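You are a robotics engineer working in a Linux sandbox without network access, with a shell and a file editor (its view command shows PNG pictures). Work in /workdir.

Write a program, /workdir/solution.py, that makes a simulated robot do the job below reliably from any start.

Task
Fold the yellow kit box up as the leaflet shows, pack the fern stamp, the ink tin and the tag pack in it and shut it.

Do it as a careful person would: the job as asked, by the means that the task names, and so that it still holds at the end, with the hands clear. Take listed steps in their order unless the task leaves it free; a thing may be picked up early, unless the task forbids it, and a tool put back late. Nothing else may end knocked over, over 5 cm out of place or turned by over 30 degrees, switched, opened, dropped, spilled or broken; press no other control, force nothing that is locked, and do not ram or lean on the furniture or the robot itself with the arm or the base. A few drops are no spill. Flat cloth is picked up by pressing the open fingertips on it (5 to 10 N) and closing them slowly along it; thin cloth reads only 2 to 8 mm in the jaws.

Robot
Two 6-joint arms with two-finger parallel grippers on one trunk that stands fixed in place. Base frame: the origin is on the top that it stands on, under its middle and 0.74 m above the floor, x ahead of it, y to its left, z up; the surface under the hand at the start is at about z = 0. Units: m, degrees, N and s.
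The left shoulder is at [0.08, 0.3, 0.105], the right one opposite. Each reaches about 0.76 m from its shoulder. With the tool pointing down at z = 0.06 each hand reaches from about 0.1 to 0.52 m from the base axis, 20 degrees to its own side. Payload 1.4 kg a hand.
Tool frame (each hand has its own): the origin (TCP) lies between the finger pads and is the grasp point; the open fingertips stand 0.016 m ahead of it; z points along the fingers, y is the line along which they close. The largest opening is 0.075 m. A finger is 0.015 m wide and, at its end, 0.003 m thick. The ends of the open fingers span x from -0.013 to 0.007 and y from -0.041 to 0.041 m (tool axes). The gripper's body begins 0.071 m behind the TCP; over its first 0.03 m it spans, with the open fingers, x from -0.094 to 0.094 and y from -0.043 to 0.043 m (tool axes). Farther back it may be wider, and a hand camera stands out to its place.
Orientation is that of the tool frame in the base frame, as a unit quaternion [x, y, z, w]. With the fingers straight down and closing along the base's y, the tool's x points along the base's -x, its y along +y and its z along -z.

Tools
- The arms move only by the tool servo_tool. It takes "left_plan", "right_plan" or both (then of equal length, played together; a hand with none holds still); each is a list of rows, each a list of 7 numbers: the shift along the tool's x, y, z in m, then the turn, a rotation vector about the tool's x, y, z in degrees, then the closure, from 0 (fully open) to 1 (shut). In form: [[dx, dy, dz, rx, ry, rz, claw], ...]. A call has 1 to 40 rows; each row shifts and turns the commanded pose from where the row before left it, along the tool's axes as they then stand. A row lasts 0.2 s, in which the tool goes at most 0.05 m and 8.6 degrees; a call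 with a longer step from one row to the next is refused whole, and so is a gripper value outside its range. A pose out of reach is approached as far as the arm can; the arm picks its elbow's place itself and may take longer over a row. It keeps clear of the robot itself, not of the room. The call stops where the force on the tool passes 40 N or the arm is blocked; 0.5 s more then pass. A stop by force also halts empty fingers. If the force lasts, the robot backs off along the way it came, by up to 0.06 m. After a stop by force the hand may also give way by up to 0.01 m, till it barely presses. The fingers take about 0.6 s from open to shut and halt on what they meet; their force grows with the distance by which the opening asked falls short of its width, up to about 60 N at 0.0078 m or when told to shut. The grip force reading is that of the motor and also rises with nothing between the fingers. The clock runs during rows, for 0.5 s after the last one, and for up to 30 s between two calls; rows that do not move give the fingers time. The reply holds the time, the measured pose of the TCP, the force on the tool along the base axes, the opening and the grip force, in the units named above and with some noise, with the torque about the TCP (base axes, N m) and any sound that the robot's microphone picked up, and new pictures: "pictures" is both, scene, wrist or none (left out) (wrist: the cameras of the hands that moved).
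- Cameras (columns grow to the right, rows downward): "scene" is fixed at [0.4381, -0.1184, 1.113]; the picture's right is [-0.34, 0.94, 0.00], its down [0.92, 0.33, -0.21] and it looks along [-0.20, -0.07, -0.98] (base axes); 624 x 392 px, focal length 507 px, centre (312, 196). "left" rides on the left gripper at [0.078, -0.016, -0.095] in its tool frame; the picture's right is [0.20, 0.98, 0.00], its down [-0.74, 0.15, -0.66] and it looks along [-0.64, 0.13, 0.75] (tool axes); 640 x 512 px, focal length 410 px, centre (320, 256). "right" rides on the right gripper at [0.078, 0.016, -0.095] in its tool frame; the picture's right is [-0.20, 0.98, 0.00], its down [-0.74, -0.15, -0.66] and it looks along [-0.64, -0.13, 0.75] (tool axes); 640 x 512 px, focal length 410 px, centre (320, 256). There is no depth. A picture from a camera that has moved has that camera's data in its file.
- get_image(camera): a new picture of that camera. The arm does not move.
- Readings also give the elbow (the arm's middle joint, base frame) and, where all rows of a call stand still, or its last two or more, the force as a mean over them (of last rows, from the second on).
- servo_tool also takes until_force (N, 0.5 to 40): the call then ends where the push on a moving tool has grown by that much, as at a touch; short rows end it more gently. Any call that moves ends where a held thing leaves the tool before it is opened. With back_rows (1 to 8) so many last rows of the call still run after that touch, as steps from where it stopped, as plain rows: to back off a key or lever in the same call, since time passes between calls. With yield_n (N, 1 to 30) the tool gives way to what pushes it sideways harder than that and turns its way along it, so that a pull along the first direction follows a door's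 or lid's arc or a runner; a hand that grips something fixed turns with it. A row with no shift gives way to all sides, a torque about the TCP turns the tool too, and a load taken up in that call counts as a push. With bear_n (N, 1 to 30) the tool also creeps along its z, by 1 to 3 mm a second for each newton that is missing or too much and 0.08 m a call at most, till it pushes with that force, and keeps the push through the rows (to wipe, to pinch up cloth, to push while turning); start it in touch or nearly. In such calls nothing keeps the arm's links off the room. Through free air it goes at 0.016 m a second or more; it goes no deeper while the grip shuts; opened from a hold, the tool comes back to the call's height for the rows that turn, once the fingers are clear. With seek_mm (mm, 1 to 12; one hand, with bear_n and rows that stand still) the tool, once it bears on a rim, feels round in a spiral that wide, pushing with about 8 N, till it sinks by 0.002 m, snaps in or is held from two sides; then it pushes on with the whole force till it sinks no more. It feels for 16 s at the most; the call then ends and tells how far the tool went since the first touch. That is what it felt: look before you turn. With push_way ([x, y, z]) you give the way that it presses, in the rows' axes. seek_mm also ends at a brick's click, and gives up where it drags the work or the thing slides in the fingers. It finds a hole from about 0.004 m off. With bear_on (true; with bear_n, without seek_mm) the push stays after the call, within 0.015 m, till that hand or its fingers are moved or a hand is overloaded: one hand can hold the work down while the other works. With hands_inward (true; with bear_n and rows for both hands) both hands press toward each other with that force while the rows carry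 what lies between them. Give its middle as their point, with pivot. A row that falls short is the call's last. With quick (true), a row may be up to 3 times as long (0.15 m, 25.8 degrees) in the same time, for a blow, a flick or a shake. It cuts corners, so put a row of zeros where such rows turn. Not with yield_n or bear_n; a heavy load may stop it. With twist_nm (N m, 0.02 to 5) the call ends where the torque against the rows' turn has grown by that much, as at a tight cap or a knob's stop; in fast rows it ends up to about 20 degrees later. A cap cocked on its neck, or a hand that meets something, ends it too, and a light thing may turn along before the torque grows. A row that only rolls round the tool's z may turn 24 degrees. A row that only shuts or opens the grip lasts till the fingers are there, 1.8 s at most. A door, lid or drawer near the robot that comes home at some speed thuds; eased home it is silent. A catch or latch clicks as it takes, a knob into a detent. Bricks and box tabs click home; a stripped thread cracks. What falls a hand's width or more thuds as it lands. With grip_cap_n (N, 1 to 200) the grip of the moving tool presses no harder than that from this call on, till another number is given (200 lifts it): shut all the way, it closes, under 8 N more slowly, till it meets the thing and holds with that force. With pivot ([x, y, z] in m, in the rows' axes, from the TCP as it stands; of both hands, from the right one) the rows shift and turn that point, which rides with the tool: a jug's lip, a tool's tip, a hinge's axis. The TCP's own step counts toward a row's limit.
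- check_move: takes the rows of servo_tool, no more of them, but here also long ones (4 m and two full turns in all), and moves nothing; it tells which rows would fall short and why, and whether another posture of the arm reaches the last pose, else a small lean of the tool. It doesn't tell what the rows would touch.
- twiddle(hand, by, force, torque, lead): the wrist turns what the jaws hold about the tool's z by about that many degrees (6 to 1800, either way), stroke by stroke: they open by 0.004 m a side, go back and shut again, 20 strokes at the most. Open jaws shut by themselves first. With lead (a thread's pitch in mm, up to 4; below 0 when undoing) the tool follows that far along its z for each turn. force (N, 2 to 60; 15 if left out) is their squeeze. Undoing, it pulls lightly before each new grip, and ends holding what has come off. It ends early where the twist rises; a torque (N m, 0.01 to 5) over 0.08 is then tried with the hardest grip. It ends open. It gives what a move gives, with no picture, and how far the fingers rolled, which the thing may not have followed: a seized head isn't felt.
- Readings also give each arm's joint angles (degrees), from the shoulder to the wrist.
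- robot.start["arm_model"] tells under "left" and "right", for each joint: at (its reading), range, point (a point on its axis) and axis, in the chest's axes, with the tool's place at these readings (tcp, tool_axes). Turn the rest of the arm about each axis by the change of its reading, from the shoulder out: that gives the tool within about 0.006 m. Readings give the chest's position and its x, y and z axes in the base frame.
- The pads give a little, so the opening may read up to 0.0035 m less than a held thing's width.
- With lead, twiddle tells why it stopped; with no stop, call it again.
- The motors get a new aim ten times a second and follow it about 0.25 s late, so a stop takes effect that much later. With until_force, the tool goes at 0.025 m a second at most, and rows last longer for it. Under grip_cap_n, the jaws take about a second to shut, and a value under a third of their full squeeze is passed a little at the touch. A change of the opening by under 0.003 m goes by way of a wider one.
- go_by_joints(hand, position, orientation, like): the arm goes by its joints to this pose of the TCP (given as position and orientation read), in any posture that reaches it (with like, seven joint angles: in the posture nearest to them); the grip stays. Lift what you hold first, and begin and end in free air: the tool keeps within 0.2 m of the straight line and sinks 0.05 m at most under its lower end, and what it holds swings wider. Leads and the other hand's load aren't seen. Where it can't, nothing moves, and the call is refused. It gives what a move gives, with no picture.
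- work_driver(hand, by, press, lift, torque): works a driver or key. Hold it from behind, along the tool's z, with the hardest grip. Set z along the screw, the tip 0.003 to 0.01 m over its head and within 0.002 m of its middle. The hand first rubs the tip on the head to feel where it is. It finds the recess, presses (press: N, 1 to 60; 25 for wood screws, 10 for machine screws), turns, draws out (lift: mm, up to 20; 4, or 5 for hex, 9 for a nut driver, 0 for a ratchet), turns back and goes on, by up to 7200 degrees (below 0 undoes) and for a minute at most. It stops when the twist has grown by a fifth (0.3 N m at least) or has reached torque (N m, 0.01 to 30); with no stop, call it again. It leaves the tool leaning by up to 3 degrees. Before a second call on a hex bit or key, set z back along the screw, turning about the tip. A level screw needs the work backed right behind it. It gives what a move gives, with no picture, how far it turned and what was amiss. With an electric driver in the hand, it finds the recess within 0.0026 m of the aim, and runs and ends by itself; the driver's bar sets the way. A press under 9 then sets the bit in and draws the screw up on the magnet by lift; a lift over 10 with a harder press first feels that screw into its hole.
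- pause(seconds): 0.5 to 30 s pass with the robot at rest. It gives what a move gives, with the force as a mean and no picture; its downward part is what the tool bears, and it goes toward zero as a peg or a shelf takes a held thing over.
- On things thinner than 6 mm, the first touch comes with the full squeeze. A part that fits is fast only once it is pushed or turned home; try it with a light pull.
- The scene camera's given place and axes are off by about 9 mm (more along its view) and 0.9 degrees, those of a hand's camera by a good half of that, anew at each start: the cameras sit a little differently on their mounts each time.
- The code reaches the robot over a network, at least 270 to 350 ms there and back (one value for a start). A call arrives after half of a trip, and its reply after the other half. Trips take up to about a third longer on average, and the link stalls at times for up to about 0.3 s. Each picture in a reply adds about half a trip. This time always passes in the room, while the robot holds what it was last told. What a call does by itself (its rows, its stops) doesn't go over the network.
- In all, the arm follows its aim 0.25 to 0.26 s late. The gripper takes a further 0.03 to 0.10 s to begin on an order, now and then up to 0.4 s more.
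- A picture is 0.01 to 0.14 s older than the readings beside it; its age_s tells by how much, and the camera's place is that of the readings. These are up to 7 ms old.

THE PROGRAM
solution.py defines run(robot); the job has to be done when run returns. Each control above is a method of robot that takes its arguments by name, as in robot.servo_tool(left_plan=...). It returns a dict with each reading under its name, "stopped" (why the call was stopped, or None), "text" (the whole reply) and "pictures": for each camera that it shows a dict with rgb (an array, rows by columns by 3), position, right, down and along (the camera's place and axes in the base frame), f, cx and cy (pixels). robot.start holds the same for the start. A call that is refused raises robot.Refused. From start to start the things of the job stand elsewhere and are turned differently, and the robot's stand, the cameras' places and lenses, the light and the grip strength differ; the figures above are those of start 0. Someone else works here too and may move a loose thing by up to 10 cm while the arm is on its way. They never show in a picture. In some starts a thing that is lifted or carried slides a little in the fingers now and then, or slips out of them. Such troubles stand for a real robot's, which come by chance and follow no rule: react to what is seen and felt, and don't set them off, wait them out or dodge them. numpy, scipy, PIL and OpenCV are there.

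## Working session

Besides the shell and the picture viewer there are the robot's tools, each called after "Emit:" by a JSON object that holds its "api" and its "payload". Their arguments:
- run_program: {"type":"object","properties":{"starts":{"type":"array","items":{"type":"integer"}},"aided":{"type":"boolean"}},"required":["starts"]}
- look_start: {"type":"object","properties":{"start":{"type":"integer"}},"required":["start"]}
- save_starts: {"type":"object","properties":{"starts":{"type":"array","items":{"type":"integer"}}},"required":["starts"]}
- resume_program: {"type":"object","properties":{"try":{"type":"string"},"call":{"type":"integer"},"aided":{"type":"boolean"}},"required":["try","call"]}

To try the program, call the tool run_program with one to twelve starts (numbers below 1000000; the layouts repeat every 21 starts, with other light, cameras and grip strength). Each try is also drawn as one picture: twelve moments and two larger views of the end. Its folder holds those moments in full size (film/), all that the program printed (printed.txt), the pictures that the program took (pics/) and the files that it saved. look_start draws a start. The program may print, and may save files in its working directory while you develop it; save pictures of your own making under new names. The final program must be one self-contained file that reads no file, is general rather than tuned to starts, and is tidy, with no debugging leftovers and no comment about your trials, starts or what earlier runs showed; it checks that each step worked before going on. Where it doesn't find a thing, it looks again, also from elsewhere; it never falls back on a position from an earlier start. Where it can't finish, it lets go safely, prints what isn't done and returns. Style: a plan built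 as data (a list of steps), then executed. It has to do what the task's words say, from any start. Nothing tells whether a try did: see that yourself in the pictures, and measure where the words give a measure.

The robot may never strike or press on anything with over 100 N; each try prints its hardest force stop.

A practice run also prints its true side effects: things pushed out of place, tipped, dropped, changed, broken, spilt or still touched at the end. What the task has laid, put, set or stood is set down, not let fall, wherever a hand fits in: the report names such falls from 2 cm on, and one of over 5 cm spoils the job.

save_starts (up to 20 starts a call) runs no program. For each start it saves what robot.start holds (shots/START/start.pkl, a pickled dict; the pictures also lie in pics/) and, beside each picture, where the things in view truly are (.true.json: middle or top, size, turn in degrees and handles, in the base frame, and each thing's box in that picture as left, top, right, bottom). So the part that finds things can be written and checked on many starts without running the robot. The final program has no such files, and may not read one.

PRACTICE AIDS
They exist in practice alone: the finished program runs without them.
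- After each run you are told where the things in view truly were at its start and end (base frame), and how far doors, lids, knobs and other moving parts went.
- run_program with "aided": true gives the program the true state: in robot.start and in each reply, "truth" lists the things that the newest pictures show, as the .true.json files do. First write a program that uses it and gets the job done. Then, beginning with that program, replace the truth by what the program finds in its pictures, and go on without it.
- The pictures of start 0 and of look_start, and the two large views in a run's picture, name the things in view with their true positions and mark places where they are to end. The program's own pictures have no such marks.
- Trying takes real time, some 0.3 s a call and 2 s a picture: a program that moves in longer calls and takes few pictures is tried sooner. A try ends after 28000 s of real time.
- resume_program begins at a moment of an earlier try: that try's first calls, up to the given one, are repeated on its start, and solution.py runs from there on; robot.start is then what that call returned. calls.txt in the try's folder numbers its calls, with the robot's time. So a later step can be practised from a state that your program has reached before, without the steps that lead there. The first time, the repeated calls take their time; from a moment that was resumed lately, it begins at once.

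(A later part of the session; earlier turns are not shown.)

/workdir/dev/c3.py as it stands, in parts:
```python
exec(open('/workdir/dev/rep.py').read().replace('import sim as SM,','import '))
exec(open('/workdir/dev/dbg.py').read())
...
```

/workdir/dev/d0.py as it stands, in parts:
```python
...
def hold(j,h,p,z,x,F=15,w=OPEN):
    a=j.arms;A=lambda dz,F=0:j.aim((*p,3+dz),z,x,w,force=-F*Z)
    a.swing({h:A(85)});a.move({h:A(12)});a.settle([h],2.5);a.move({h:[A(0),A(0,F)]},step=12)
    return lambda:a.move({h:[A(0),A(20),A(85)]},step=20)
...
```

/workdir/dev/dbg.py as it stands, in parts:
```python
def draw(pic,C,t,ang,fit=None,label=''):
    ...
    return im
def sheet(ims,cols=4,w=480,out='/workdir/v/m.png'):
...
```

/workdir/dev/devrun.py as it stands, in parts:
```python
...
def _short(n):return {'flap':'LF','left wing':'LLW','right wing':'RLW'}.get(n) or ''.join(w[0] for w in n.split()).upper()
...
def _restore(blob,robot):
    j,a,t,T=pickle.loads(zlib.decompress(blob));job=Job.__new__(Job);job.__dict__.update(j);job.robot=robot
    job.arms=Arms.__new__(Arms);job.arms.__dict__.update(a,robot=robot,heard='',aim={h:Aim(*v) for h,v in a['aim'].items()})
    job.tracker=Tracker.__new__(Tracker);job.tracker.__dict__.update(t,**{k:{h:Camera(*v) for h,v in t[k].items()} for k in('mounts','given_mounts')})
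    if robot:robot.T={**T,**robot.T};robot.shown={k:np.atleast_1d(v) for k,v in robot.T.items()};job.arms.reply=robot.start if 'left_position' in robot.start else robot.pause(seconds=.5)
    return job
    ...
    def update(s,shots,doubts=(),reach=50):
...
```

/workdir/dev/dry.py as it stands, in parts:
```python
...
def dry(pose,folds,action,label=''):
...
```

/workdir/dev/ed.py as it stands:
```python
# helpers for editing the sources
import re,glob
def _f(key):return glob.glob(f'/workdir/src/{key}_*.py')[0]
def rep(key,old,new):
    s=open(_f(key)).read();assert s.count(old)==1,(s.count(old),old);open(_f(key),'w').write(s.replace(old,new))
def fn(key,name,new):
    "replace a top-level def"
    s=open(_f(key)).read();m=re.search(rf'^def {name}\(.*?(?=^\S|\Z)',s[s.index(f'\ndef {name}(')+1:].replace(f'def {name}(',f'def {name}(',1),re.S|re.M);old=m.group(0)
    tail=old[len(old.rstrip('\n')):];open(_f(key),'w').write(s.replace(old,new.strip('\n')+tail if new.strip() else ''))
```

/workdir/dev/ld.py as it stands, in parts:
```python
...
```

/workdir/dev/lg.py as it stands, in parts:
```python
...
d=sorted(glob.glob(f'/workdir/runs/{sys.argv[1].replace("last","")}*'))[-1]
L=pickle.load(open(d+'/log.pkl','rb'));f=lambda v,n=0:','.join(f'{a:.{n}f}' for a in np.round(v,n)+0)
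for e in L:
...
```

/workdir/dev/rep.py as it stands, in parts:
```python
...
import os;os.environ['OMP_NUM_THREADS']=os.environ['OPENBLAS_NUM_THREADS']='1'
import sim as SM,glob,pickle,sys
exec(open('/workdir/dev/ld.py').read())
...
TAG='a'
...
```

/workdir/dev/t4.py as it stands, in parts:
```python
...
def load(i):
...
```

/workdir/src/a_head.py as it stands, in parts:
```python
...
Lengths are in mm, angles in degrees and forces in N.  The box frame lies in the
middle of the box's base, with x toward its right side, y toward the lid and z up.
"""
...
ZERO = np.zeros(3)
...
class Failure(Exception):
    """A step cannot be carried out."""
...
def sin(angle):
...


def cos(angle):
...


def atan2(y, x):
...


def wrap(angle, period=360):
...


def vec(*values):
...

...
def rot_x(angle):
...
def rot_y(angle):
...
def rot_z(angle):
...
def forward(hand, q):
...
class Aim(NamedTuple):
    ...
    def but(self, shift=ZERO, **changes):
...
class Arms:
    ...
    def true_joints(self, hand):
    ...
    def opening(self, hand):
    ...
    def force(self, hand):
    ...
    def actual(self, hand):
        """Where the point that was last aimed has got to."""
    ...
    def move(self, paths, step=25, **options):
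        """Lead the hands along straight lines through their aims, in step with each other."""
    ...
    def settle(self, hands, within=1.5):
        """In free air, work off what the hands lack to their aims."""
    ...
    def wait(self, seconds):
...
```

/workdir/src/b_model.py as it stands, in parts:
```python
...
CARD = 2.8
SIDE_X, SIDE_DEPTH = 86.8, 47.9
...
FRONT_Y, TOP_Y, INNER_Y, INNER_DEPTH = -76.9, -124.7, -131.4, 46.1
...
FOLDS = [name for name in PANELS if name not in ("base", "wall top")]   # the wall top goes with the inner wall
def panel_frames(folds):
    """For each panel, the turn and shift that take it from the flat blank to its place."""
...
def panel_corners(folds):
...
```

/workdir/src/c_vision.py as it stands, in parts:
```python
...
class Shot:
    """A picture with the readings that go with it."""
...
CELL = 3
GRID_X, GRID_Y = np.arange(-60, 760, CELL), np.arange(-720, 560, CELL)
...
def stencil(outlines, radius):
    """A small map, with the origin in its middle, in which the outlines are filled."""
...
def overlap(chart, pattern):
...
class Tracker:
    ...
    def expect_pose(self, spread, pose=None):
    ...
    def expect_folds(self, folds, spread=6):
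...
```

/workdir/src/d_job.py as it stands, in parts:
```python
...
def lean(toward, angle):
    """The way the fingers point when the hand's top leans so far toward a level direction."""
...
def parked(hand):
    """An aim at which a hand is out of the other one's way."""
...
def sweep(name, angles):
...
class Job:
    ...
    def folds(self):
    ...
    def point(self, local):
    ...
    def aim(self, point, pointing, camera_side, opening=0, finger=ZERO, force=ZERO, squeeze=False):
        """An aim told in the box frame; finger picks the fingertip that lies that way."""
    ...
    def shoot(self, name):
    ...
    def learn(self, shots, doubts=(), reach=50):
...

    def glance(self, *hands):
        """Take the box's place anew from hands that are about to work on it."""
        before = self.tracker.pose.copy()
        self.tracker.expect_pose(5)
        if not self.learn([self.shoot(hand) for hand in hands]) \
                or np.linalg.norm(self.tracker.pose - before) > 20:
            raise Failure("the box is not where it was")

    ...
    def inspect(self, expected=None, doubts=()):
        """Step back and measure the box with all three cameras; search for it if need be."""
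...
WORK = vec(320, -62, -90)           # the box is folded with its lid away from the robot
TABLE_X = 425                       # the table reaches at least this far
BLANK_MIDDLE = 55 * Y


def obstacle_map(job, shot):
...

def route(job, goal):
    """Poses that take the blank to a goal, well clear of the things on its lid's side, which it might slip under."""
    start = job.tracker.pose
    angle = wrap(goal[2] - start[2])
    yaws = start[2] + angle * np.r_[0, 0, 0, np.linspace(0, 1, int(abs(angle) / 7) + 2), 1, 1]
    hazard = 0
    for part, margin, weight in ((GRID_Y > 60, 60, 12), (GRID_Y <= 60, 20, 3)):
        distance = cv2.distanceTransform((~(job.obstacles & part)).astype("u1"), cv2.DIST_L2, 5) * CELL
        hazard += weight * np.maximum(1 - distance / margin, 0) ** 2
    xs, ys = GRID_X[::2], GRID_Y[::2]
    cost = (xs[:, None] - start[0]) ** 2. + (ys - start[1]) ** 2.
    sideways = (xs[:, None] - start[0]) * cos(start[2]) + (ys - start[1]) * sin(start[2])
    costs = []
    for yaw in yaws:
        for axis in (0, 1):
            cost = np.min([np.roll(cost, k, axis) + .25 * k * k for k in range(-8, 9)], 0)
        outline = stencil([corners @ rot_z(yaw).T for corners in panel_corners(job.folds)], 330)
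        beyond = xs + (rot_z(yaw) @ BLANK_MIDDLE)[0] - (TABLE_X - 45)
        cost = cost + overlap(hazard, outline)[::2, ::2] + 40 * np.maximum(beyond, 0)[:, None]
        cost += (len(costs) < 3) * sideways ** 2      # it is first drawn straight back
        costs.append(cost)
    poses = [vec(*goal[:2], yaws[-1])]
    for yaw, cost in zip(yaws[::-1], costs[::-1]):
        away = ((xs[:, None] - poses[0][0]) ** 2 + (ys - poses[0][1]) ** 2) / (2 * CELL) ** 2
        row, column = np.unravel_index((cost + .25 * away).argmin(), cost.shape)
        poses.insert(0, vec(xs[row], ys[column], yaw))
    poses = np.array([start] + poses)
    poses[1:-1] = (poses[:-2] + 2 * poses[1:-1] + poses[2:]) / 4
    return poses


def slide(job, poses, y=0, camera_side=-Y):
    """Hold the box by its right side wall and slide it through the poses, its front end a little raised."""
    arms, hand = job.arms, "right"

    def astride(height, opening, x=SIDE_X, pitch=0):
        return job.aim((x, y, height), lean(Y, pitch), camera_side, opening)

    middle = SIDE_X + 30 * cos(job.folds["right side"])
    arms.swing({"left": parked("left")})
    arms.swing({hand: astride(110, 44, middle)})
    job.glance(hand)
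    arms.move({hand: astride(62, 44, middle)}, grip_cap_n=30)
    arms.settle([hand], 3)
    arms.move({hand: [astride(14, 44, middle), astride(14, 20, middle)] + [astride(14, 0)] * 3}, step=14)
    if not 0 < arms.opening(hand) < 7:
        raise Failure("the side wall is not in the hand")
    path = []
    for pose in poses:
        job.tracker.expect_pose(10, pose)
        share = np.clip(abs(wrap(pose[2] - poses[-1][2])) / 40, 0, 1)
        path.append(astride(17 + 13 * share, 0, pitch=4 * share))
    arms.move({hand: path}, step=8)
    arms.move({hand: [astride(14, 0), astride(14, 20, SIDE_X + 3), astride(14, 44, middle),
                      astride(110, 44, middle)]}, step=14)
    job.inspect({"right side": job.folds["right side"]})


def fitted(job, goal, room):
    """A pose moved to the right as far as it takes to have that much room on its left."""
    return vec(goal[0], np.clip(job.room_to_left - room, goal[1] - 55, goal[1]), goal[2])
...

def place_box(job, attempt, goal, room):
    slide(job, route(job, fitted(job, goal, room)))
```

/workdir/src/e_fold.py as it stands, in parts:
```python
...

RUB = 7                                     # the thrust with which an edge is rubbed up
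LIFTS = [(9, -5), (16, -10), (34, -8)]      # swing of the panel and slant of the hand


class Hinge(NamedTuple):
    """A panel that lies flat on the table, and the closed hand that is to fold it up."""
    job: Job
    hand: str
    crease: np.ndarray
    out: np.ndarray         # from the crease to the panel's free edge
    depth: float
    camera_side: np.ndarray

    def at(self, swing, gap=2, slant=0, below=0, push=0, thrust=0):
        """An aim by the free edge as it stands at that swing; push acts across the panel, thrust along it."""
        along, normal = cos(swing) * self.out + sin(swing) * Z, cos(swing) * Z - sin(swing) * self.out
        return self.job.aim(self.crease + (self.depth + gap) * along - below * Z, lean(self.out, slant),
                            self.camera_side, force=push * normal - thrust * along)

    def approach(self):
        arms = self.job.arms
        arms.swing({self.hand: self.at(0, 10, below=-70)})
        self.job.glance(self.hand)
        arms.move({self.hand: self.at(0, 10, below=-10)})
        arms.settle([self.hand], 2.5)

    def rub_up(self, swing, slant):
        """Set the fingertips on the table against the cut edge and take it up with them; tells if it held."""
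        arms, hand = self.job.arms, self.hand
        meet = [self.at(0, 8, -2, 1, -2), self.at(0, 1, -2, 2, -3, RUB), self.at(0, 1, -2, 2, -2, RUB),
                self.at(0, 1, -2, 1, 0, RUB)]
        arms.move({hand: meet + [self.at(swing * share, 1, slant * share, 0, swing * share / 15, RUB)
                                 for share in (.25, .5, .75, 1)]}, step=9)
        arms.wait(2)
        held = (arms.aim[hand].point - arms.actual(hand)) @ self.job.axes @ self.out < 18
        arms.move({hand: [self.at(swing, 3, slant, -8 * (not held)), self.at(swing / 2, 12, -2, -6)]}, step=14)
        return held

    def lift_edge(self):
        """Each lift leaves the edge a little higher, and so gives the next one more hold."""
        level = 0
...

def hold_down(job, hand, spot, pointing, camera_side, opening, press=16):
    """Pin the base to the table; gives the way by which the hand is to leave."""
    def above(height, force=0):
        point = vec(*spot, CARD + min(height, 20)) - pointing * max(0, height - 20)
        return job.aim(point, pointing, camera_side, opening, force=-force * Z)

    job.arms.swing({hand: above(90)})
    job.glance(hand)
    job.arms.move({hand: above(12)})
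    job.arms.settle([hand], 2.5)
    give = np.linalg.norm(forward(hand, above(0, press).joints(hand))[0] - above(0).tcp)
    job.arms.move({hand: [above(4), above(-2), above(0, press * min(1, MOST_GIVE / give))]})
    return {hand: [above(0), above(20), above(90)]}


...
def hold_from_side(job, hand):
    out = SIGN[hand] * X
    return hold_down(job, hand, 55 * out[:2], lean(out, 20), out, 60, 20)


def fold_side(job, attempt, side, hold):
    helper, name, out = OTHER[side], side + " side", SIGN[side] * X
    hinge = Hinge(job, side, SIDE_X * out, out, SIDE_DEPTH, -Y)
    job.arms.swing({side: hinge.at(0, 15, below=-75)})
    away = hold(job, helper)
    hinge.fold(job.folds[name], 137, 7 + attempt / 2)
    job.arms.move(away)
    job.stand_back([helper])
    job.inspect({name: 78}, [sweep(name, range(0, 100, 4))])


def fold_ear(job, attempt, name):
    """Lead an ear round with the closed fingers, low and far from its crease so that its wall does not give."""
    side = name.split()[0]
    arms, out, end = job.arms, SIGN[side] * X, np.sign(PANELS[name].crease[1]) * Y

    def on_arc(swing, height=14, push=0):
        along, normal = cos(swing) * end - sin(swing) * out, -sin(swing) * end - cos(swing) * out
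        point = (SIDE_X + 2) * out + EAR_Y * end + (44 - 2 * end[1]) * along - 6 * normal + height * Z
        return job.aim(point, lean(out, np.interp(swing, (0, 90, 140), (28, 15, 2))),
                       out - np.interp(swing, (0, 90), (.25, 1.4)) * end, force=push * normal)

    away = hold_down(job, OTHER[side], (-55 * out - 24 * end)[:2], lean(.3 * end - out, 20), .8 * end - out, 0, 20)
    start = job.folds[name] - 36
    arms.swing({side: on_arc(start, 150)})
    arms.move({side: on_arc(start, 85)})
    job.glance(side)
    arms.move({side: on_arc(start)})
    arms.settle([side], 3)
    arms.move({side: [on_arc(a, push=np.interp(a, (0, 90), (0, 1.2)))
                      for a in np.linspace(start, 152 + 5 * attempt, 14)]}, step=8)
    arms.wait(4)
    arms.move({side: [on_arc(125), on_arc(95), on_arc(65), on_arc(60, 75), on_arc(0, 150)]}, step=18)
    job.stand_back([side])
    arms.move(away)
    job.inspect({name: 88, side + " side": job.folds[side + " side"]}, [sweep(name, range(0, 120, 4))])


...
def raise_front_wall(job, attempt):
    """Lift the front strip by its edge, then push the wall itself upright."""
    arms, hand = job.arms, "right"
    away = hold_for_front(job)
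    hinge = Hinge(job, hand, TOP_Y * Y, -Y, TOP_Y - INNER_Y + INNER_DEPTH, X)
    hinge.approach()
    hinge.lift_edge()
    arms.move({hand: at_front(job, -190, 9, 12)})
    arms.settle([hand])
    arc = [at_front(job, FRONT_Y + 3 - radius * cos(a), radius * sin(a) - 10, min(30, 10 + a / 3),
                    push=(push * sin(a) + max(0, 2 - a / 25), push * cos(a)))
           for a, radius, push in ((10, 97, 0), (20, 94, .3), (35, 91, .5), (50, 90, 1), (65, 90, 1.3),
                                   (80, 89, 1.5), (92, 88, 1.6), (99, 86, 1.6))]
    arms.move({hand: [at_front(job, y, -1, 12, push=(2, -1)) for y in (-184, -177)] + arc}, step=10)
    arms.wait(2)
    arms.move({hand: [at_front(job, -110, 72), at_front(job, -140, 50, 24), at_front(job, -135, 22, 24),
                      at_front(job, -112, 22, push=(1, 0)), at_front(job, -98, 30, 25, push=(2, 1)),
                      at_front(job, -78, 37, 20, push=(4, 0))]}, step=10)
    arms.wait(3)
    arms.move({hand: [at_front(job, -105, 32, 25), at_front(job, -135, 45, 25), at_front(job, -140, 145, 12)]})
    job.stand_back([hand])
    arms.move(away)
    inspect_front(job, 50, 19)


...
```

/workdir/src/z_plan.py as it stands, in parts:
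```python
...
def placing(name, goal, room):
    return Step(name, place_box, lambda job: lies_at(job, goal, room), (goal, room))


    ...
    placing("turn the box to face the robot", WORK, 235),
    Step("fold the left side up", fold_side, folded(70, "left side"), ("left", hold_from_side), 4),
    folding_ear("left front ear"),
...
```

View /workdir/v/m.png

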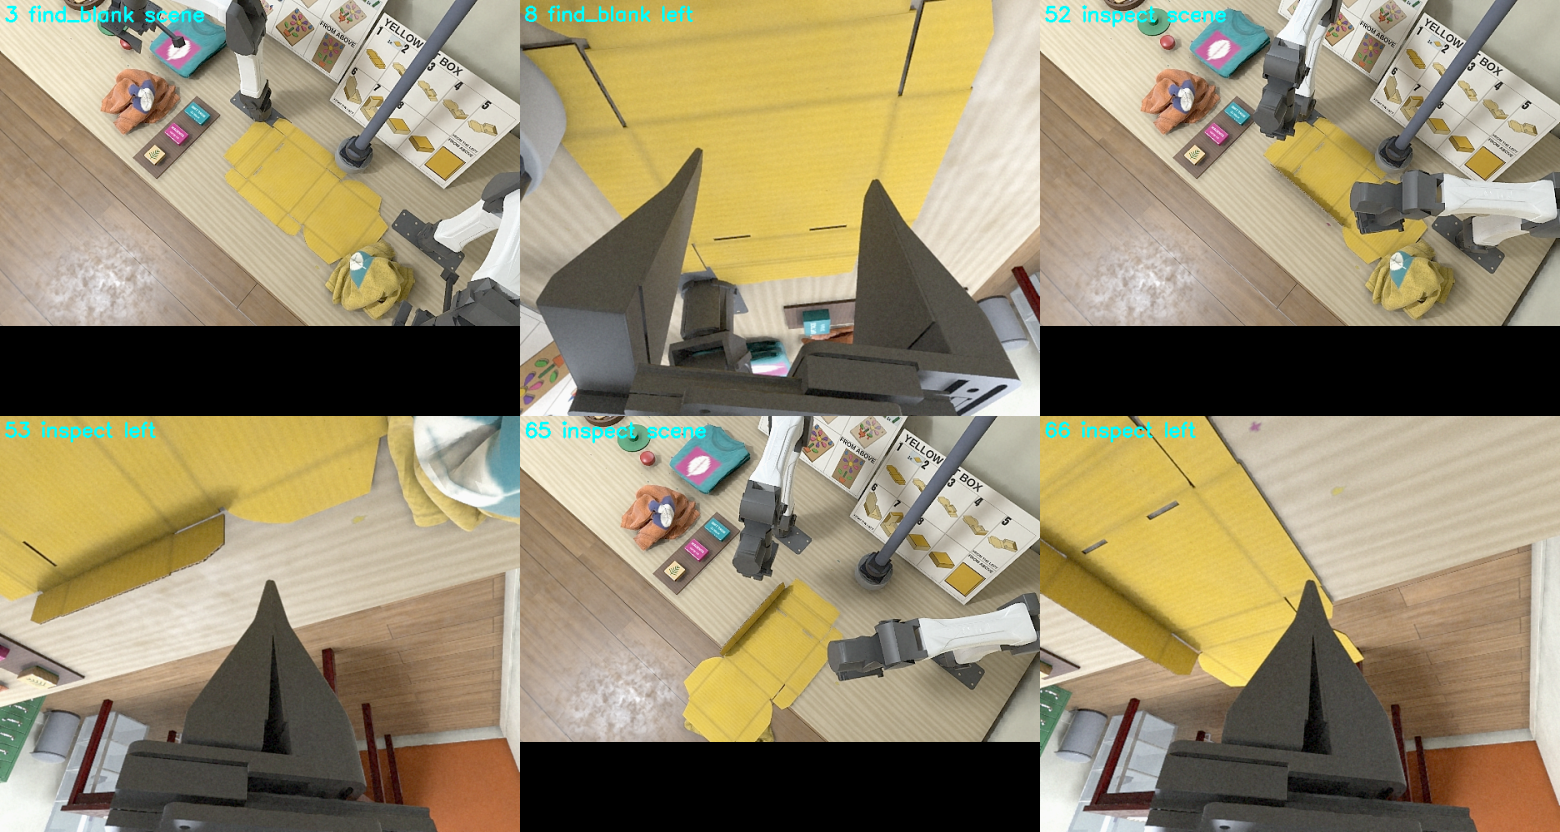

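```bash
cd /workdir; cat runs/041_start12/out.txt | cut -c1-200; ls runs/041_start12/film runs/042_start12/film runs/044_start12/film | tr '\n' ' '; python - <<'E'
import pickle,glob
for r in('041','042'):
  for e in pickle.load(open(f'/workdir/runs/{r}_start12/log.pkl','rb')):
    t=[t for t in e['r'].get('truth',[]) if t['name']=='yellow t-shirt']
    print(r,e['n'],list(e['r'].get('pictures') or []),e['T']['box'][:2],{k:v for k,v in t[0].items() if k in('centre','top_edge_middle','collar','top_middle')} if t else '')
print(t and t[0].keys())
E
```

```text
[[ 154. -115.   -1.]
 [ 181. -153.   -1.]
 [ 195. -171.   -1.]
 [ 200. -172.   -3.]
 [ 204. -170.   -8.]
 [ 213. -168.  -15.]
 [ 228. -166.  -22.]]
#59 MAIN t142 rF1,1,0 w2  box=162,-131,3,-2,1 t-shirt=250,232,32,0,0  
20 [250. 232.  32.   0.   0.] [ 162. -131.    3.   -2.    1.]
#60 MAIN t143 rF0,1,0 w2  box=161,-152,3,-2,1 t-shirt=250,230,31,0,0  
40 [250. 230.  31.   0.   0.] [ 161. -152.    3.   -2.    1.]
#61 MAIN t145 rF0,2,-1 w2  box=161,-172,3,-2,1  
60 [250. 230.  31.   0.   0.] [ 161. -172.    3.   -2.    1.]
#62 MAIN t147 rF0,1,1 w2  box=161,-193,3,-2,1  
80 [250. 230.  31.   0.   0.] [ 161. -193.    3.   -2.    1.]
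== @64 end t=148.7
runs/041_start12/film: 00_43s.png 01_54s.png 02_59s.png 03_71s.png 04_80s.png 05_98s.png 06_108s.png 07_123s.png 08_134s.png 09_143s.png 10_145s.png 11_150s.png  runs/042_start12/film: 00_136s.png 01_136s.png 02_136s.png 03_136s.png 04_136s.png 05_136s.png 06_143s.png 07_143s.png 08_143s.png 09_143s.png 10_143s.png 11_143s.png  runs/044_start12/film: 00_0s.png 01_36s.png 02_59s.png 03_109s.png 04_162s.png 05_222s.png 06_271s.png 07_358s.png 08_469s.png 09_586s.png 10_635s.png 11_679s.png 041 59 ['scene'] [ 162. -131.] {'centre': [0.25, 0.232, 0.032]}
041 60 ['scene'] [ 161. -152.] {'centre': [0.25, 0.23, 0.031]}
041 61 ['scene'] [ 161. -172.] {'centre': [0.25, 0.23, 0.031]}
041 62 ['scene'] [ 161. -193.] {'centre': [0.25, 0.23, 0.031]}
041 63 [] [ 161. -193.] {'centre': [0.25, 0.23, 0.031]}
041 64 ['left'] [ 161. -193.] {'centre': [0.25, 0.23, 0.031]}
042 59 [] [ 161. -112.] 
042 60 [] [ 161. -112.] 
[]
```

```bash
cd /workdir; python - <<'E'
import pickle,cv2,numpy as np
exec(open('/workdir/dev/dbg.py').read())
ims=[]
L=pickle.load(open('/workdir/runs/044_start12/log.pkl','rb'))
ims.append(cv2.resize(L[2]['r']['pictures']['scene']['rgb'][250:392,370:530,::-1],(640,512),interpolation=cv2.INTER_CUBIC))
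for e in pickle.load(open('/workdir/runs/041_start12/log.pkl','rb')):
    for c,p in (e['r'].get('pictures') or {}).items():
        im=p['rgb'][:,:,::-1]
        ims.append(cv2.resize(im[250:392,370:530],(640,512),interpolation=cv2.INTER_CUBIC) if c=='scene' else im.copy())
sheet(ims,3,480)
E
python - <<'E'
exec(open('/workdir/dev/rep.py').read().replace('import sim as SM,','import '))
L=pickle.load(open('/workdir/runs/044_start12/log.pkl','rb'))
j=_restore(L[53]['keep'],None);print(j.room_to_left,route(j,fitted(j,WORK,235)).round().astype(int).tolist())
E
```

```text
153 [[155, -114, -1], [162, -159, -1], [166, -182, -1], [172, -188, -1], [188, -190, -3], [218, -192, -8], [262, -189, -15], [302, -182, -22], [316, -174, -29], [318, -166, -35], [318, -158, -42], [318, -150, -49], [318, -142, -56], [318, -134, -63], [318, -126, -70], [318, -120, -76], [318, -114, -83], [318, -108, -88], [318, -100, -90], [318, -91, -90], [320, -82, -90]]
```

View /workdir/v/m.png

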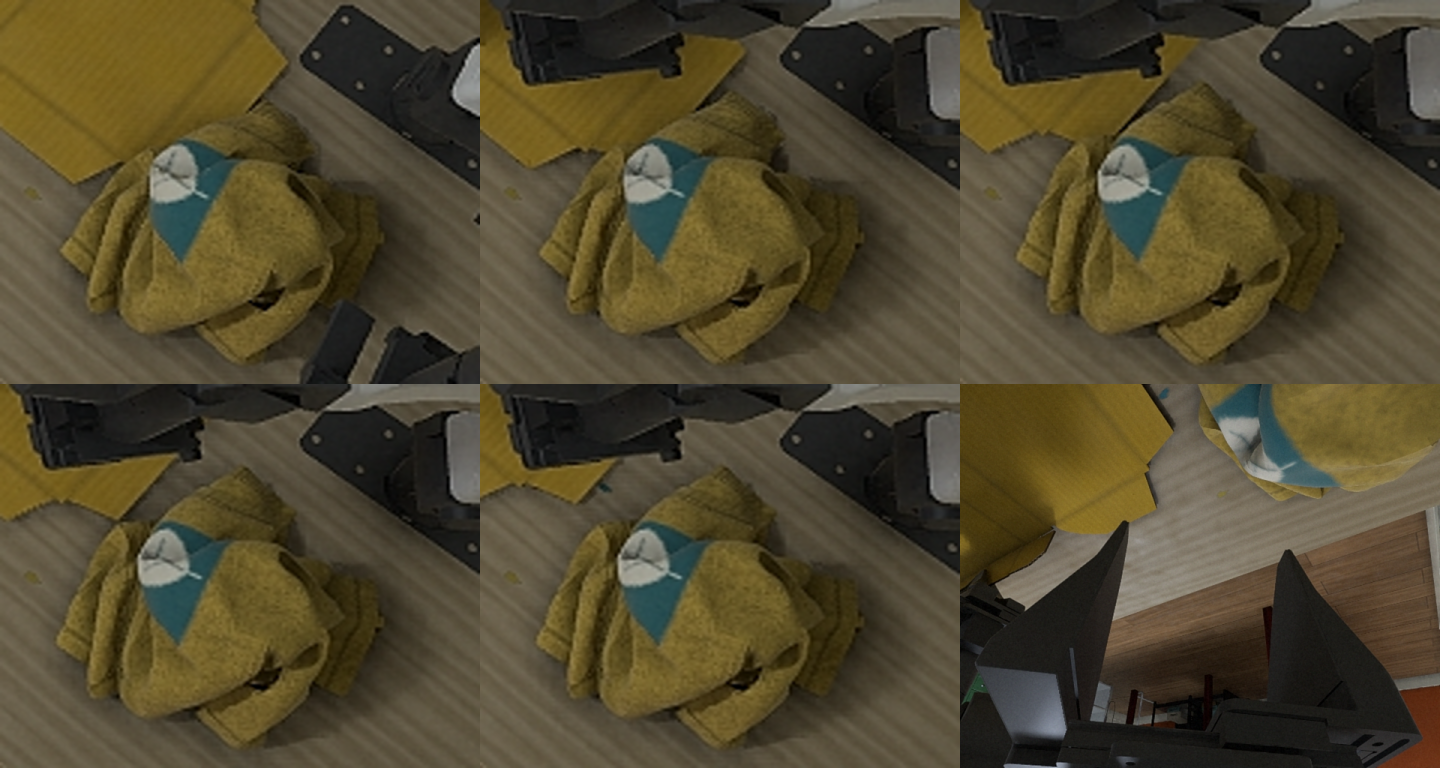

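```bash
cd /workdir; cat > dev/ru.py <<'E'
exec(open('/workdir/dev/rep.py').read().replace('import sim as SM,','import '))
f=lambda v,n=0:','.join(f'{a:.{n}f}' for a in np.round(v,n)+0)
for r in sys.argv[1:]:
  L=pickle.load(open(sorted(glob.glob(f'/workdir/runs/{r}*'))[-1]+'/log.pkl','rb'));o='';print(r)
  for i,e in enumerate(L):
    if e['tag']=='rub_up' and 'F' not in e['line'] and 'F' in L[i-1]['line']:
        h='left' if ' lF' in L[i-1]['line'] else 'right';j=_restore(e['keep'],None);A=j.arms;B=j.axes;O=j.point(ZERO);a=(A.aim[h].point-O)@B
        k,ax=('FW',[1,2]) if a[1]<-100 else (h[0].upper()+'S',[0,2]);o=f"#{e['n']} {h[0]} aim {f(a[ax])}"
        for g in L[i-1:i+1]:A.reply=g['r'];o+=f" | {f(((A.actual(h)-O)@B)[ax],1)} F {f((A.force(h)@B)[ax])} sl {(forward(h,A.true_joints(h))[1][:,2]@B*57.3)[ax[0]]*-np.sign(a[ax[0]]):.0f} {k}={g['T'][k]:.0f}"
        print(o,'->',L[i+1]['T'][k])
E
python dev/ru.py 043 044_start12 044_start7
```

```text
043
#195 l aim -135,8 | -133.0,6.1 F -8,-2 sl -5 LS=6 | -132.8,6.2 F -7,-1 sl -5 LS=6 -> 0.4
#198 l aim -134,13 | -132.5,9.5 F -9,-3 sl -10 LS=11 | -132.3,9.8 F -8,-2 sl -10 LS=11 -> -0.0
#201 l aim -127,27 | -86.4,24.6 F 0,0 sl -1 LS=3 | -83.1,24.9 F -1,-1 sl -0 LS=3 -> 3.0
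#204 l aim -134,13 | -131.5,11.5 F -8,0 sl -10 LS=15 | -131.3,11.4 F -7,-2 sl -10 LS=15 -> 3.9
#207 l aim -127,27 | -127.4,20.7 F -9,-3 sl -9 LS=28 | -127.2,20.8 F -8,-1 sl -9 LS=28 -> 11.2
044_start12
#31 r aim 135,8 | 132.7,4.6 F 7,-1 sl -4 RS=6 | 132.6,4.6 F 7,0 sl -4 RS=6 -> 1.2
#34 r aim 134,13 | 132.3,8.3 F 9,-1 sl -9 RS=12 | 132.1,8.2 F 8,-1 sl -9 RS=12 -> 0.0
#37 r aim 127,27 | 96.4,19.4 F 0,0 sl -2 RS=4 | 89.3,19.6 F 1,1 sl 0 RS=4 -> 4.3
#40 r aim 134,13 | 131.3,10.5 F 7,-2 sl -9 RS=17 | 131.2,10.2 F 7,-1 sl -9 RS=17 -> 6.6
#43 r aim 127,27 | 125.0,21.6 F 7,0 sl -8 RS=35 | 124.9,21.6 F 7,0 sl -8 RS=35 -> 15.3
#77 l aim -135,8 | -134.1,4.8 F -8,-2 sl -5 LS=8 | -133.9,4.9 F -8,-2 sl -5 LS=8 -> 0.3
#80 l aim -134,13 | -133.4,7.5 F -8,-3 sl -10 LS=11 | -133.1,7.6 F -7,-3 sl -10 LS=11 -> 0.0
#83 l aim -127,27 | -130.9,17.4 F -9,-3 sl -9 LS=17 | -130.6,17.6 F -8,-2 sl -9 LS=18 -> 3.7
#104 l aim -135,8 | -133.8,6.0 F -8,0 sl -5 LS=12 | -133.6,6.0 F -7,-1 sl -5 LS=12 -> 4.9
#107 l aim -134,13 | -133.1,9.4 F -8,-1 sl -10 LS=17 | -132.9,9.4 F -7,-2 sl -10 LS=17 -> 4.1
#110 l aim -127,27 | -127.9,20.1 F -9,-1 sl -9 LS=31 | -127.6,20.2 F -8,-1 sl -9 LS=31 -> 12.3
#235 r aim -178,8 | -175.9,12.2 F -8,0 sl -5 FW=3 | -175.7,12.3 F -6,0 sl -5 FW=3 -> 0.6
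#238 r aim -176,15 | -174.2,18.8 F -7,0 sl -10 FW=5 | -174.0,18.9 F -7,0 sl -10 FW=5 -> -0.0
#241 r aim -169,30 | -168.6,33.1 F -7,1 sl -8 FW=10 | -168.4,33.2 F -6,2 sl -8 FW=10 -> 0.2
#265 r aim -178,8 | -176.3,6.0 F -8,0 sl -5 FW=2 | -176.1,6.1 F -6,0 sl -5 FW=2 -> 0.9
#268 r aim -176,15 | -175.5,12.8 F -7,0 sl -10 FW=4 | -175.4,12.8 F -7,0 sl -10 FW=4 -> 0.2
#271 r aim -169,30 | -170.1,27.8 F -8,0 sl -8 FW=8 | -169.9,28.0 F -8,1 sl -8 FW=9 -> 0.1
044_start7
#31 r aim 135,8 | 133.2,3.0 F 9,-1 sl -4 RS=2 | 133.0,2.8 F 8,0 sl -4 RS=2 -> 1.4
#34 r aim 134,13 | 132.5,6.2 F 7,-1 sl -9 RS=7 | 132.3,6.1 F 7,-1 sl -9 RS=7 -> 0.9
#37 r aim 127,27 | 127.1,16.0 F 11,-3 sl -7 RS=18 | 126.9,15.9 F 9,-2 sl -7 RS=18 -> 4.6
#91 l aim -135,8 | -133.8,5.4 F -8,-2 sl -5 LS=6 | -133.6,5.4 F -7,-2 sl -5 LS=6 -> 0.4
#94 l aim -134,13 | -133.2,8.7 F -8,-2 sl -10 LS=10 | -132.9,8.8 F -7,-2 sl -10 LS=10 -> -0.0
#97 l aim -127,27 | -130.7,19.8 F -9,-3 sl -9 LS=15 | -130.3,20.0 F -8,-2 sl -9 LS=15 -> 1.1
#118 l aim -135,8 | -134.1,6.1 F -8,0 sl -5 LS=7 | -133.9,6.2 F -7,0 sl -5 LS=7 -> 2.9
#121 l aim -134,13 | -133.4,9.5 F -8,-1 sl -11 LS=12 | -133.1,9.6 F -9,-1 sl -11 LS=12 -> 1.7
#124 l aim -127,27 | -130.2,18.5 F -8,-3 sl -9 LS=22 | -129.7,18.6 F -8,-2 sl -9 LS=22 -> 7.1
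```

```bash
cd /workdir; cat > /tmp/a.py <<'E'
exec(open('/workdir/dev/rep.py').read().replace('import sim as SM,','import '))
for r in('044_start12','044_start7'):
  L={e['n']:e for e in pickle.load(open(f'/workdir/runs/{r}/log.pkl','rb'))}
  for f in pickle.load(open(f'/workdir/runs/{r}/fits.pkl','rb')):
    n=f['n']
    if L[n]['tag'] not in('glance','inspect') or (r=='044_start12' and 121<n):continue
    o=''
    for k in range(n-f['k']+1,n+1):
        (c,p),=L[k]['r']['pictures'].items();rep=next(L[i]['r'] for i in range(k-1,0,-1) if 'left_position' in L[i]['r'])
        if c=='scene':continue
        j=_restore(f['keep'],None);nm='right side' if L[n]['T']['RS']<60 else 'left side'
        j.tracker.expect_folds({nm:10},8);sh=j.tracker.update([Shot(c,p,rep)],[sweep(nm,range(0,80,4))])
        o+=f" {c} {sh:.2f} {j.folds[nm]:.1f}±{j.tracker.cov.diagonal()[21+FOLDS.index(nm)]**.5:.1f}"
    print(r,n,L[n-f['k']]['tag'],nm,L[n]['T'][_short(nm)],o)
E
time python /tmp/a.py
```

```text
044_start12 24 hold_down right side -0.0  left 0.85 -1.2±1.0
044_start12 28 approach right side 0.0  right 0.85 2.7±4.3
044_start12 54 inspect left side 0.1  left 0.89 10.0±8.0 right 0.96 10.0±8.0
044_start12 57 slide left side 0.1  right 0.88 10.0±8.0
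044_start12 67 inspect left side 0.3  left 0.92 0.2±1.7 right 0.89 -0.8±1.4
044_start12 70 hold_down left side 0.3  right 0.80 2.4±1.0
044_start12 74 approach left side 0.3  left 0.94 2.6±2.5
044_start12 94 inspect left side 3.6  left 0.96 2.8±1.6 right 0.92 3.0±1.3
044_start12 97 hold_down left side 3.6  right 0.88 3.8±1.0
044_start12 101 approach left side 3.6  left 0.93 4.9±2.9
044_start12 121 inspect left side 78.4  left 0.97 77.9±0.7 right 0.94 77.1±1.8
044_start7 24 hold_down right side 0.0  left 0.94 -1.4±1.6
044_start7 28 approach right side 0.0  right 0.93 2.2±4.5
044_start7 48 inspect right side 23.4  left 0.93 20.3±3.0 right 0.92 20.6±1.6
044_start7 51 hold_down right side 23.4  left 0.95 21.8±1.7
044_start7 56 approach right side 23.4  right 0.94 23.5±2.3
044_start7 67 inspect left side 0.1  left 0.93 7.8±7.8 right 0.93 0.1±1.7
044_start7 70 slide left side 0.1  right 0.93 10.0±8.0
044_start7 80 inspect left side 0.5  left 0.97 1.0±1.5 right 0.88 0.5±1.4
044_start7 83 hold_down left side 0.5  right 0.88 0.0±0.9
044_start7 87 approach left side 0.4  left 0.94 0.8±2.8
044_start7 108 inspect left side 0.7  left 0.97 -0.0±1.5 right 0.91 -1.0±1.2
044_start7 111 hold_down left side 0.7  right 0.92 -0.9±0.9
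044_start7 115 approach left side 0.7  left 0.94 0.6±2.8
044_start7 135 inspect left side 8.2  left 0.95 7.1±1.1 right 0.93 6.4±1.3
real	0m11.300s
user	0m11.060s
sys	0m0.168s
```

```bash
cd /workdir; python - <<'E'
exec(open('dev/ed.py').read())
s=open('src/e_fold.py').read()
a=s.index('RUB = 7');b=s.index('def hold_down')
s=s[:a]+'''RUB = 7     # the thrust with which an edge is rubbed up


class Hinge(NamedTuple):
    """A panel that lies flat on the table, and the closed hand that is to fold it up."""
    job: Job
    hand: str
    panels: tuple           # those that bend, the outermost last
    crease: np.ndarray
    out: np.ndarray         # from the crease to the free edge
    depth: float
    camera_side: np.ndarray

    @property
    def swing(self):
        axes, shift = panel_frames(self.job.folds)[self.panels[-1]]
        edge = axes @ (self.crease + self.depth * self.out) + shift - self.crease
        return atan2(edge[2] - CARD / 2, edge @ self.out)

    def at(self, swing, gap=2, slant=0, below=0, push=0, thrust=0):
        """An aim by the free edge as it stands at that swing; push acts across the panel, thrust along it."""
        along, normal = cos(swing) * self.out + sin(swing) * Z, cos(swing) * Z - sin(swing) * self.out
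        return self.job.aim(self.crease + (self.depth + gap) * along - below * Z, lean(self.out, slant),
                            self.camera_side, force=push * normal - thrust * along)

    def rub_up(self, swing, slant):
        """Set the fingertips on the table against the cut edge and take it up with them."""
        meet = [self.at(0, 8, -2, 1, -2), self.at(0, 1, -2, 2, -3, RUB), self.at(0, 1, -2, 2, -2, RUB),
                self.at(0, 1, -2, 1, 0, RUB)]
        self.job.arms.move({self.hand: meet + [
            self.at(a, 1, slant * min(1, a / 9), 0, min(2.5, a / 12), RUB)
            for a in np.linspace(0, swing, 4 + int(swing / 10))[1:]]}, step=9)

    def lift_edge(self, enough):
        """Each lift leaves the edge a little higher, and so gives the next one more hold."""
        job, arms, hand = self.job, self.job.arms, self.hand
        arms.swing({hand: self.at(0, 10, below=-70)})
        for lifts in range(7):
            job.glance(hand, self.panels if lifts else ())
            arms.move({hand: self.at(0, 10, below=-10)})
            arms.settle([hand], 2.5)
            if self.swing >= enough:
                return
            if self.swing < 3:
                self.rub_up(8, -5)
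                arms.move({hand: [self.at(8, 1, -5, thrust=RUB)] * 3 + [self.at(6, 3, -5), self.at(4, 12, -2, -4)]})
            swing = 45 - self.swing / 2
            self.rub_up(swing, -9)
            arms.wait(2.5)
            arms.move({hand: [self.at(swing, 3, -9), self.at(swing, 16), self.at(0, 10, below=-70)]}, step=18)
        raise Failure("the edge slips off the fingers")

    def fold(self, angle, push):
        """Take the edge up, push the panel over, and hold it there to set."""
        def on_way(swing, push):
            over = np.interp(swing, (60, 100), (0, 1))
            return self.at(swing, 2 - 16 * over, np.interp(swing, (10, 70), (8, 28)),
                           9 * (1 - over) + 4 * over * cos(swing), push, 3 * (1 - over))

        arms, hand = self.job.arms, self.hand
        self.lift_edge(15)
        start = max(12, self.swing - 4)
        arms.move({hand: [on_way(start, 0).but(self.job.axes @ self.out * 16, force=ZERO), on_way(start, 0)] + [
            on_way(a, 1.5 + (push - 1.5) * (a / angle) ** 2) for a in np.linspace(start, angle, 10)]}, step=9)
        arms.wait(5)
        arms.move({hand: [on_way(a, push * max(0, a - 90) / (angle - 90)) for a in np.linspace(angle, 85, 4)]
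                   + [self.at(50, -6, 28), self.at(55, 45, 20)]}, step=14)


'''+s[b:]
open('src/e_fold.py','w').write(s)
rep('e','Hinge(job, side, SIDE_X','Hinge(job, side, (name,), SIDE_X')
rep('e','hinge.fold(job.folds[name], 137','hinge.fold(137')
rep('e','55 * out[:2], lean(out, 20), out, 60, 20)','20 * out[:2], lean(out, 24), .4 * out - Y, 0, 22)')
rep('e','''    hinge = Hinge(job, hand, TOP_Y * Y, -Y, TOP_Y - INNER_Y + INNER_DEPTH, X)
    hinge.approach()
    hinge.lift_edge()
''','''    Hinge(job, hand, ("front wall", "inner wall"), -101 * Y, -Y, 76.5, X).lift_edge(9)
''')
rep('e','''    arms.move({side: [on_arc(a, push=np.interp(a, (0, 90), (0, 1.2)))
                      for a in np.linspace(start, 152 + 5 * attempt, 14)]}, step=8)''','''    swings = np.r_[start, np.arange(start + 30, 70, 3.5), np.linspace(max(70, start), 148 + 4 * attempt, 7)]
    arms.move({side: [on_arc(a, push=np.interp(a, (0, 90), (0, 1.2))) for a in swings]}, step=8)''')
rep('e','(28, 15, 2))),','(32, 15, 2))),')
rep('e','(0, 90), (.25, 1.4))','(0, 90), (.5, 1.4))')
rep('e','(44 - 2 * end[1])','(42 - end[1])')
rep('d','''    def glance(self, *hands):
        """Take the box's place anew from hands that are about to work on it."""
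        before = self.tracker.pose.copy()
        self.tracker.expect_pose(5)
        if not self.learn([self.shoot(hand) for hand in hands]) \\
''','''    def glance(self, hand, moved=()):
        """Take the box's place, and the folds that have moved, anew from a hand that is about to work on it."""
        before = self.tracker.pose.copy()
        self.tracker.expect_pose(5)
        self.tracker.expect_folds({name: self.folds[name] + 4 for name in moved}, 8)
        if not self.learn([self.shoot(hand)], [sweep(name, range(0, 50, 4)) for name in moved]) \\
''')
fn('d','slide','''
def slide(job, poses, y=0, camera_side=-Y):
    """Hold the box by its right side wall and take it through the poses; in a turn its lid is raised."""
    arms, hand = job.arms, "right"
    flare = 90 - job.folds["right side"]

    def astride(height, opening, x=SIDE_X):
        return job.aim((x, y, height), -Z, camera_side, opening)

    middle = SIDE_X + 30 * sin(flare)
    arms.swing({"left": parked("left")})
    arms.swing({hand: astride(110, 44, middle)})
    job.glance(hand)
    arms.move({hand: astride(62, 44, middle)}, grip_cap_n=30)
    arms.settle([hand], 3)
    arms.move({hand: [astride(14, 44, middle), astride(14, 20, middle)] + [astride(14, 0)] * 3}, step=14)
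    if not 0 < arms.opening(hand) < 7:
        raise Failure("the side wall is not in the hand")
    path = []
    for number, pose in enumerate(poses):
        job.tracker.expect_pose(10, pose)
        raised = (number > STRAIGHT) * np.clip(abs(pose[2] - poses[-1][2]) / 25 - .3, 0, 1)
        tilt = rot_x(9 * raised) @ rot_y((flare + 5) * raised)
        path.append(job.aim(tilt @ (SIDE_X, y, 17) + 42 * raised * Z, tilt @ -Z, tilt @ camera_side))
    arms.move({hand: path}, step=8)
    arms.move({hand: [astride(14, 0), astride(14, 20, SIDE_X + 3), astride(14, 44, middle),
                      astride(110, 44, middle)]}, step=14)
    job.inspect({"right side": 90 - flare})
''')
fn('d','route','''
def route(job, goal):
    """Poses that draw the blank straight out from what may lie on its lid, then take it to a goal by a free way."""
    def hazard(part, margin):
        distance = cv2.distanceTransform((~(job.obstacles & part)).astype("u1"), cv2.DIST_L2, 5) * CELL
        return np.maximum(1 - distance / margin, 0) ** 2

    start = job.tracker.pose
    angle = wrap(goal[2] - start[2])
    yaws = start[2] + angle * np.r_[np.zeros(STRAIGHT + 1), np.linspace(0, 1, int(abs(angle) / 7) + 2), 1, 1]
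    left, right = hazard(GRID_Y > 60, 60), hazard(GRID_Y <= 60, 24)
    xs, ys = GRID_X[::2], GRID_Y[::2]
    cost = (xs[:, None] - start[0]) ** 2. + (ys - start[1]) ** 2.
    sideways = (xs[:, None] - start[0]) * cos(start[2]) + (ys - start[1]) * sin(start[2])
    costs = []
    for number, yaw in enumerate(yaws):
        for axis in (0, 1):
            cost = np.min([np.roll(cost, k, axis) + .25 * k * k for k in range(-8, 9)], 0)
        flat = number <= STRAIGHT
        outline = stencil([corners @ rot_z(yaw).T for corners in panel_corners(job.folds)], 330)
        beyond = xs + (rot_z(yaw) @ BLANK_MIDDLE)[0] - (TABLE_X - 45)
        cost = cost + overlap((12 if flat else 4) * left + 8 * right, outline)[::2, ::2] \\
            + 40 * np.maximum(beyond, 0)[:, None] + flat * sideways ** 2
        costs.append(cost)
    poses = [vec(*goal[:2], yaws[-1])]
    for yaw, cost in zip(yaws[::-1], costs[::-1]):
        away = ((xs[:, None] - poses[0][0]) ** 2 + (ys - poses[0][1]) ** 2) / (2 * CELL) ** 2
        row, column = np.unravel_index((cost + .25 * away).argmin(), cost.shape)
        poses.insert(0, vec(xs[row], ys[column], yaw))
    poses = np.array([start] + poses[1:])
    poses[1:-1] = (poses[:-2] + 2 * poses[1:-1] + poses[2:]) / 4
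    return poses
''')
rep('d','''BLANK_MIDDLE = 55 * Y
''','''BLANK_MIDDLE = 55 * Y
STRAIGHT = 3                        # a route begins with so many poses in a straight line
''')
fn('d','place_box','''
def place_box(job, attempt, goal, room):
    start, goal = job.tracker.pose, fitted(job, goal, room)
    slide(job, route(job, goal) if abs(goal[2] - start[2]) > 10 else np.linspace(start, goal, 4))
''')
E
cat > /tmp/a.py <<'E'
exec(open('/workdir/dev/dry.py').read())
F={'left side':77,'right side':77}
for y in(-62,-117):
  dry((320,y,-90),{'right side':77,'left side':20},lambda j:fold_side(j,0,'left',hold_from_side),'LS')
  for s in FOLDS:
    if 'ear' in s and (y>-70 or 'left' in s):dry((320,y,-90),F,lambda j:fold_ear(j,0,s),s)
E
python /tmp/a.py; N=20 ./t2 "front wall up" 15 5; grep -h "lift_edge\|fold \|see1.*~\|see3\|front" /tmp/o5 | cut -c1-120 | grep -v "ear"
```

```text
LS (320, -62, -90) fold arms 29 lbody-rbody
left front ear (320, -62, -90) 
left back ear (320, -62, -90) 
right front ear (320, -62, -90) 
right back ear (320, -62, -90) 
LS (320, -117, -90) fold arms 28 lbody-rbody
left front ear (320, -117, -90) 
left back ear (320, -117, -90) fold_ear leanl -6 
#### start 15
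#93 fold_ear t193 lF-1,2,4 w-0  t-shirt=308,196,0,0,0  
== @222 end t=461.4
#### start 5
#202 raise_front_wall t414 rF-3,-2,0 w-0  FW=11 {'IW-rfingroot': 4} 
NOT DONE fold the front wall up
== @211 end t=428.1
   @10 see3 0.98 0.1,-3.5,-0.0
== @21 fold the right side up
#33 lift_edge t56 rF-3,-3,-2 w-0  RS=3  
#35 lift_edge t64  RS=69  
#36 lift_edge t66 rF-6,-4,-2 w-0  RS=33  
   @37 see1 0.92 1.6,1.0,0.0 RS~29(33)
#40 fold t74 rF10,1,6 w-0  RBE=-4 RFE=-4 RS=131  
#41 fold t80  RS=133  
#42 fold t83 rF3,2,3 w-0  RBE=0 RFE=0 RS=77  
   @49 see3 0.97 0.3,-1.2,-0.1 RS~75(77)
   @62 see3 0.97 -0.2,-1.6,0.0 RS~73(77)
== @62 fold the left side up
#72 lift_edge t134 lF5,-4,1 w-0  LS=0  
#74 lift_edge t141  LS=54  
#75 lift_edge t143 lF-1,0,-2 w-0  LS=25  
   @76 see1 0.93 0.3,-2.3,0.0 LS~23
#78 fold t150 lF-4,10,6 w-0  LBE=-6 LFE=-5 LS=134 L=0  
#80 fold t159 lF-1,-2,-2 w-0  box=321,-58,1,-90,0 LBE=0 LFE=0 LS=78 L=-1  
   @87 see3 0.91 -1.2,-1.1,-0.1 LS~78
   @105 see3 0.86 -1.0,-0.6,0.0 LS~78 LFE~87
   @123 see3 0.84 -1.4,-0.7,-0.1 LS~78 LBE~86
   @141 see3 0.84 -1.2,-0.1,-0.1 RS~78 RFE~87
   @159 see3 0.85 -1.6,0.1,0.0 RS~78 RBE~84
== @159 fold the front wall up
#168 lift_edge t342 rF1,2,0 w-0  IW=0 WT=0  
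#170 lift_edge t349  WT=43  
#171 lift_edge t351 rF2,3,2 w-0  FW=0 IW=19 WT=19  
   @172 see1 0.88 -1.6,-0.0,0.2 FW~0 IW~18
#177 raise_front_wall t362 rF-4,-2,0 w-0  FW=61 IW=42 WT=48  
#178 raise_front_wall t364  FW=62  
#179 raise_front_wall t369 rF-5,-2,4 w-0  box=325,-56,1,-90,0 FW=35 IW=63 LFE=113 LS=76 RFE=113 RS=75 WT=74  
#181 raise_front_wall t375 rF-2,-1,-2 w-0  FW=15 IW=34 LFE=87 LS=79 RFE=87 RS=78 WT=41  
#183 raise_front_wall t380 lF-3,1,-2 w-0  BW=-1 L=-2  
   @188 see3 0.81 -2.1,-0.1,-0.0 FW~16 IW~37
#202 raise_front_wall t414 rF-3,-2,0 w-0  FW=11 {'IW-rfingroot': 4} 
#206 raise_front_wall t424 lF-2,0,-3 w-0  BW=-1 L=-2  
   @211 see3 0.80 -1.7,-0.3,-0.1 FW~12 IW~37
NOT DONE fold the front wall up
```

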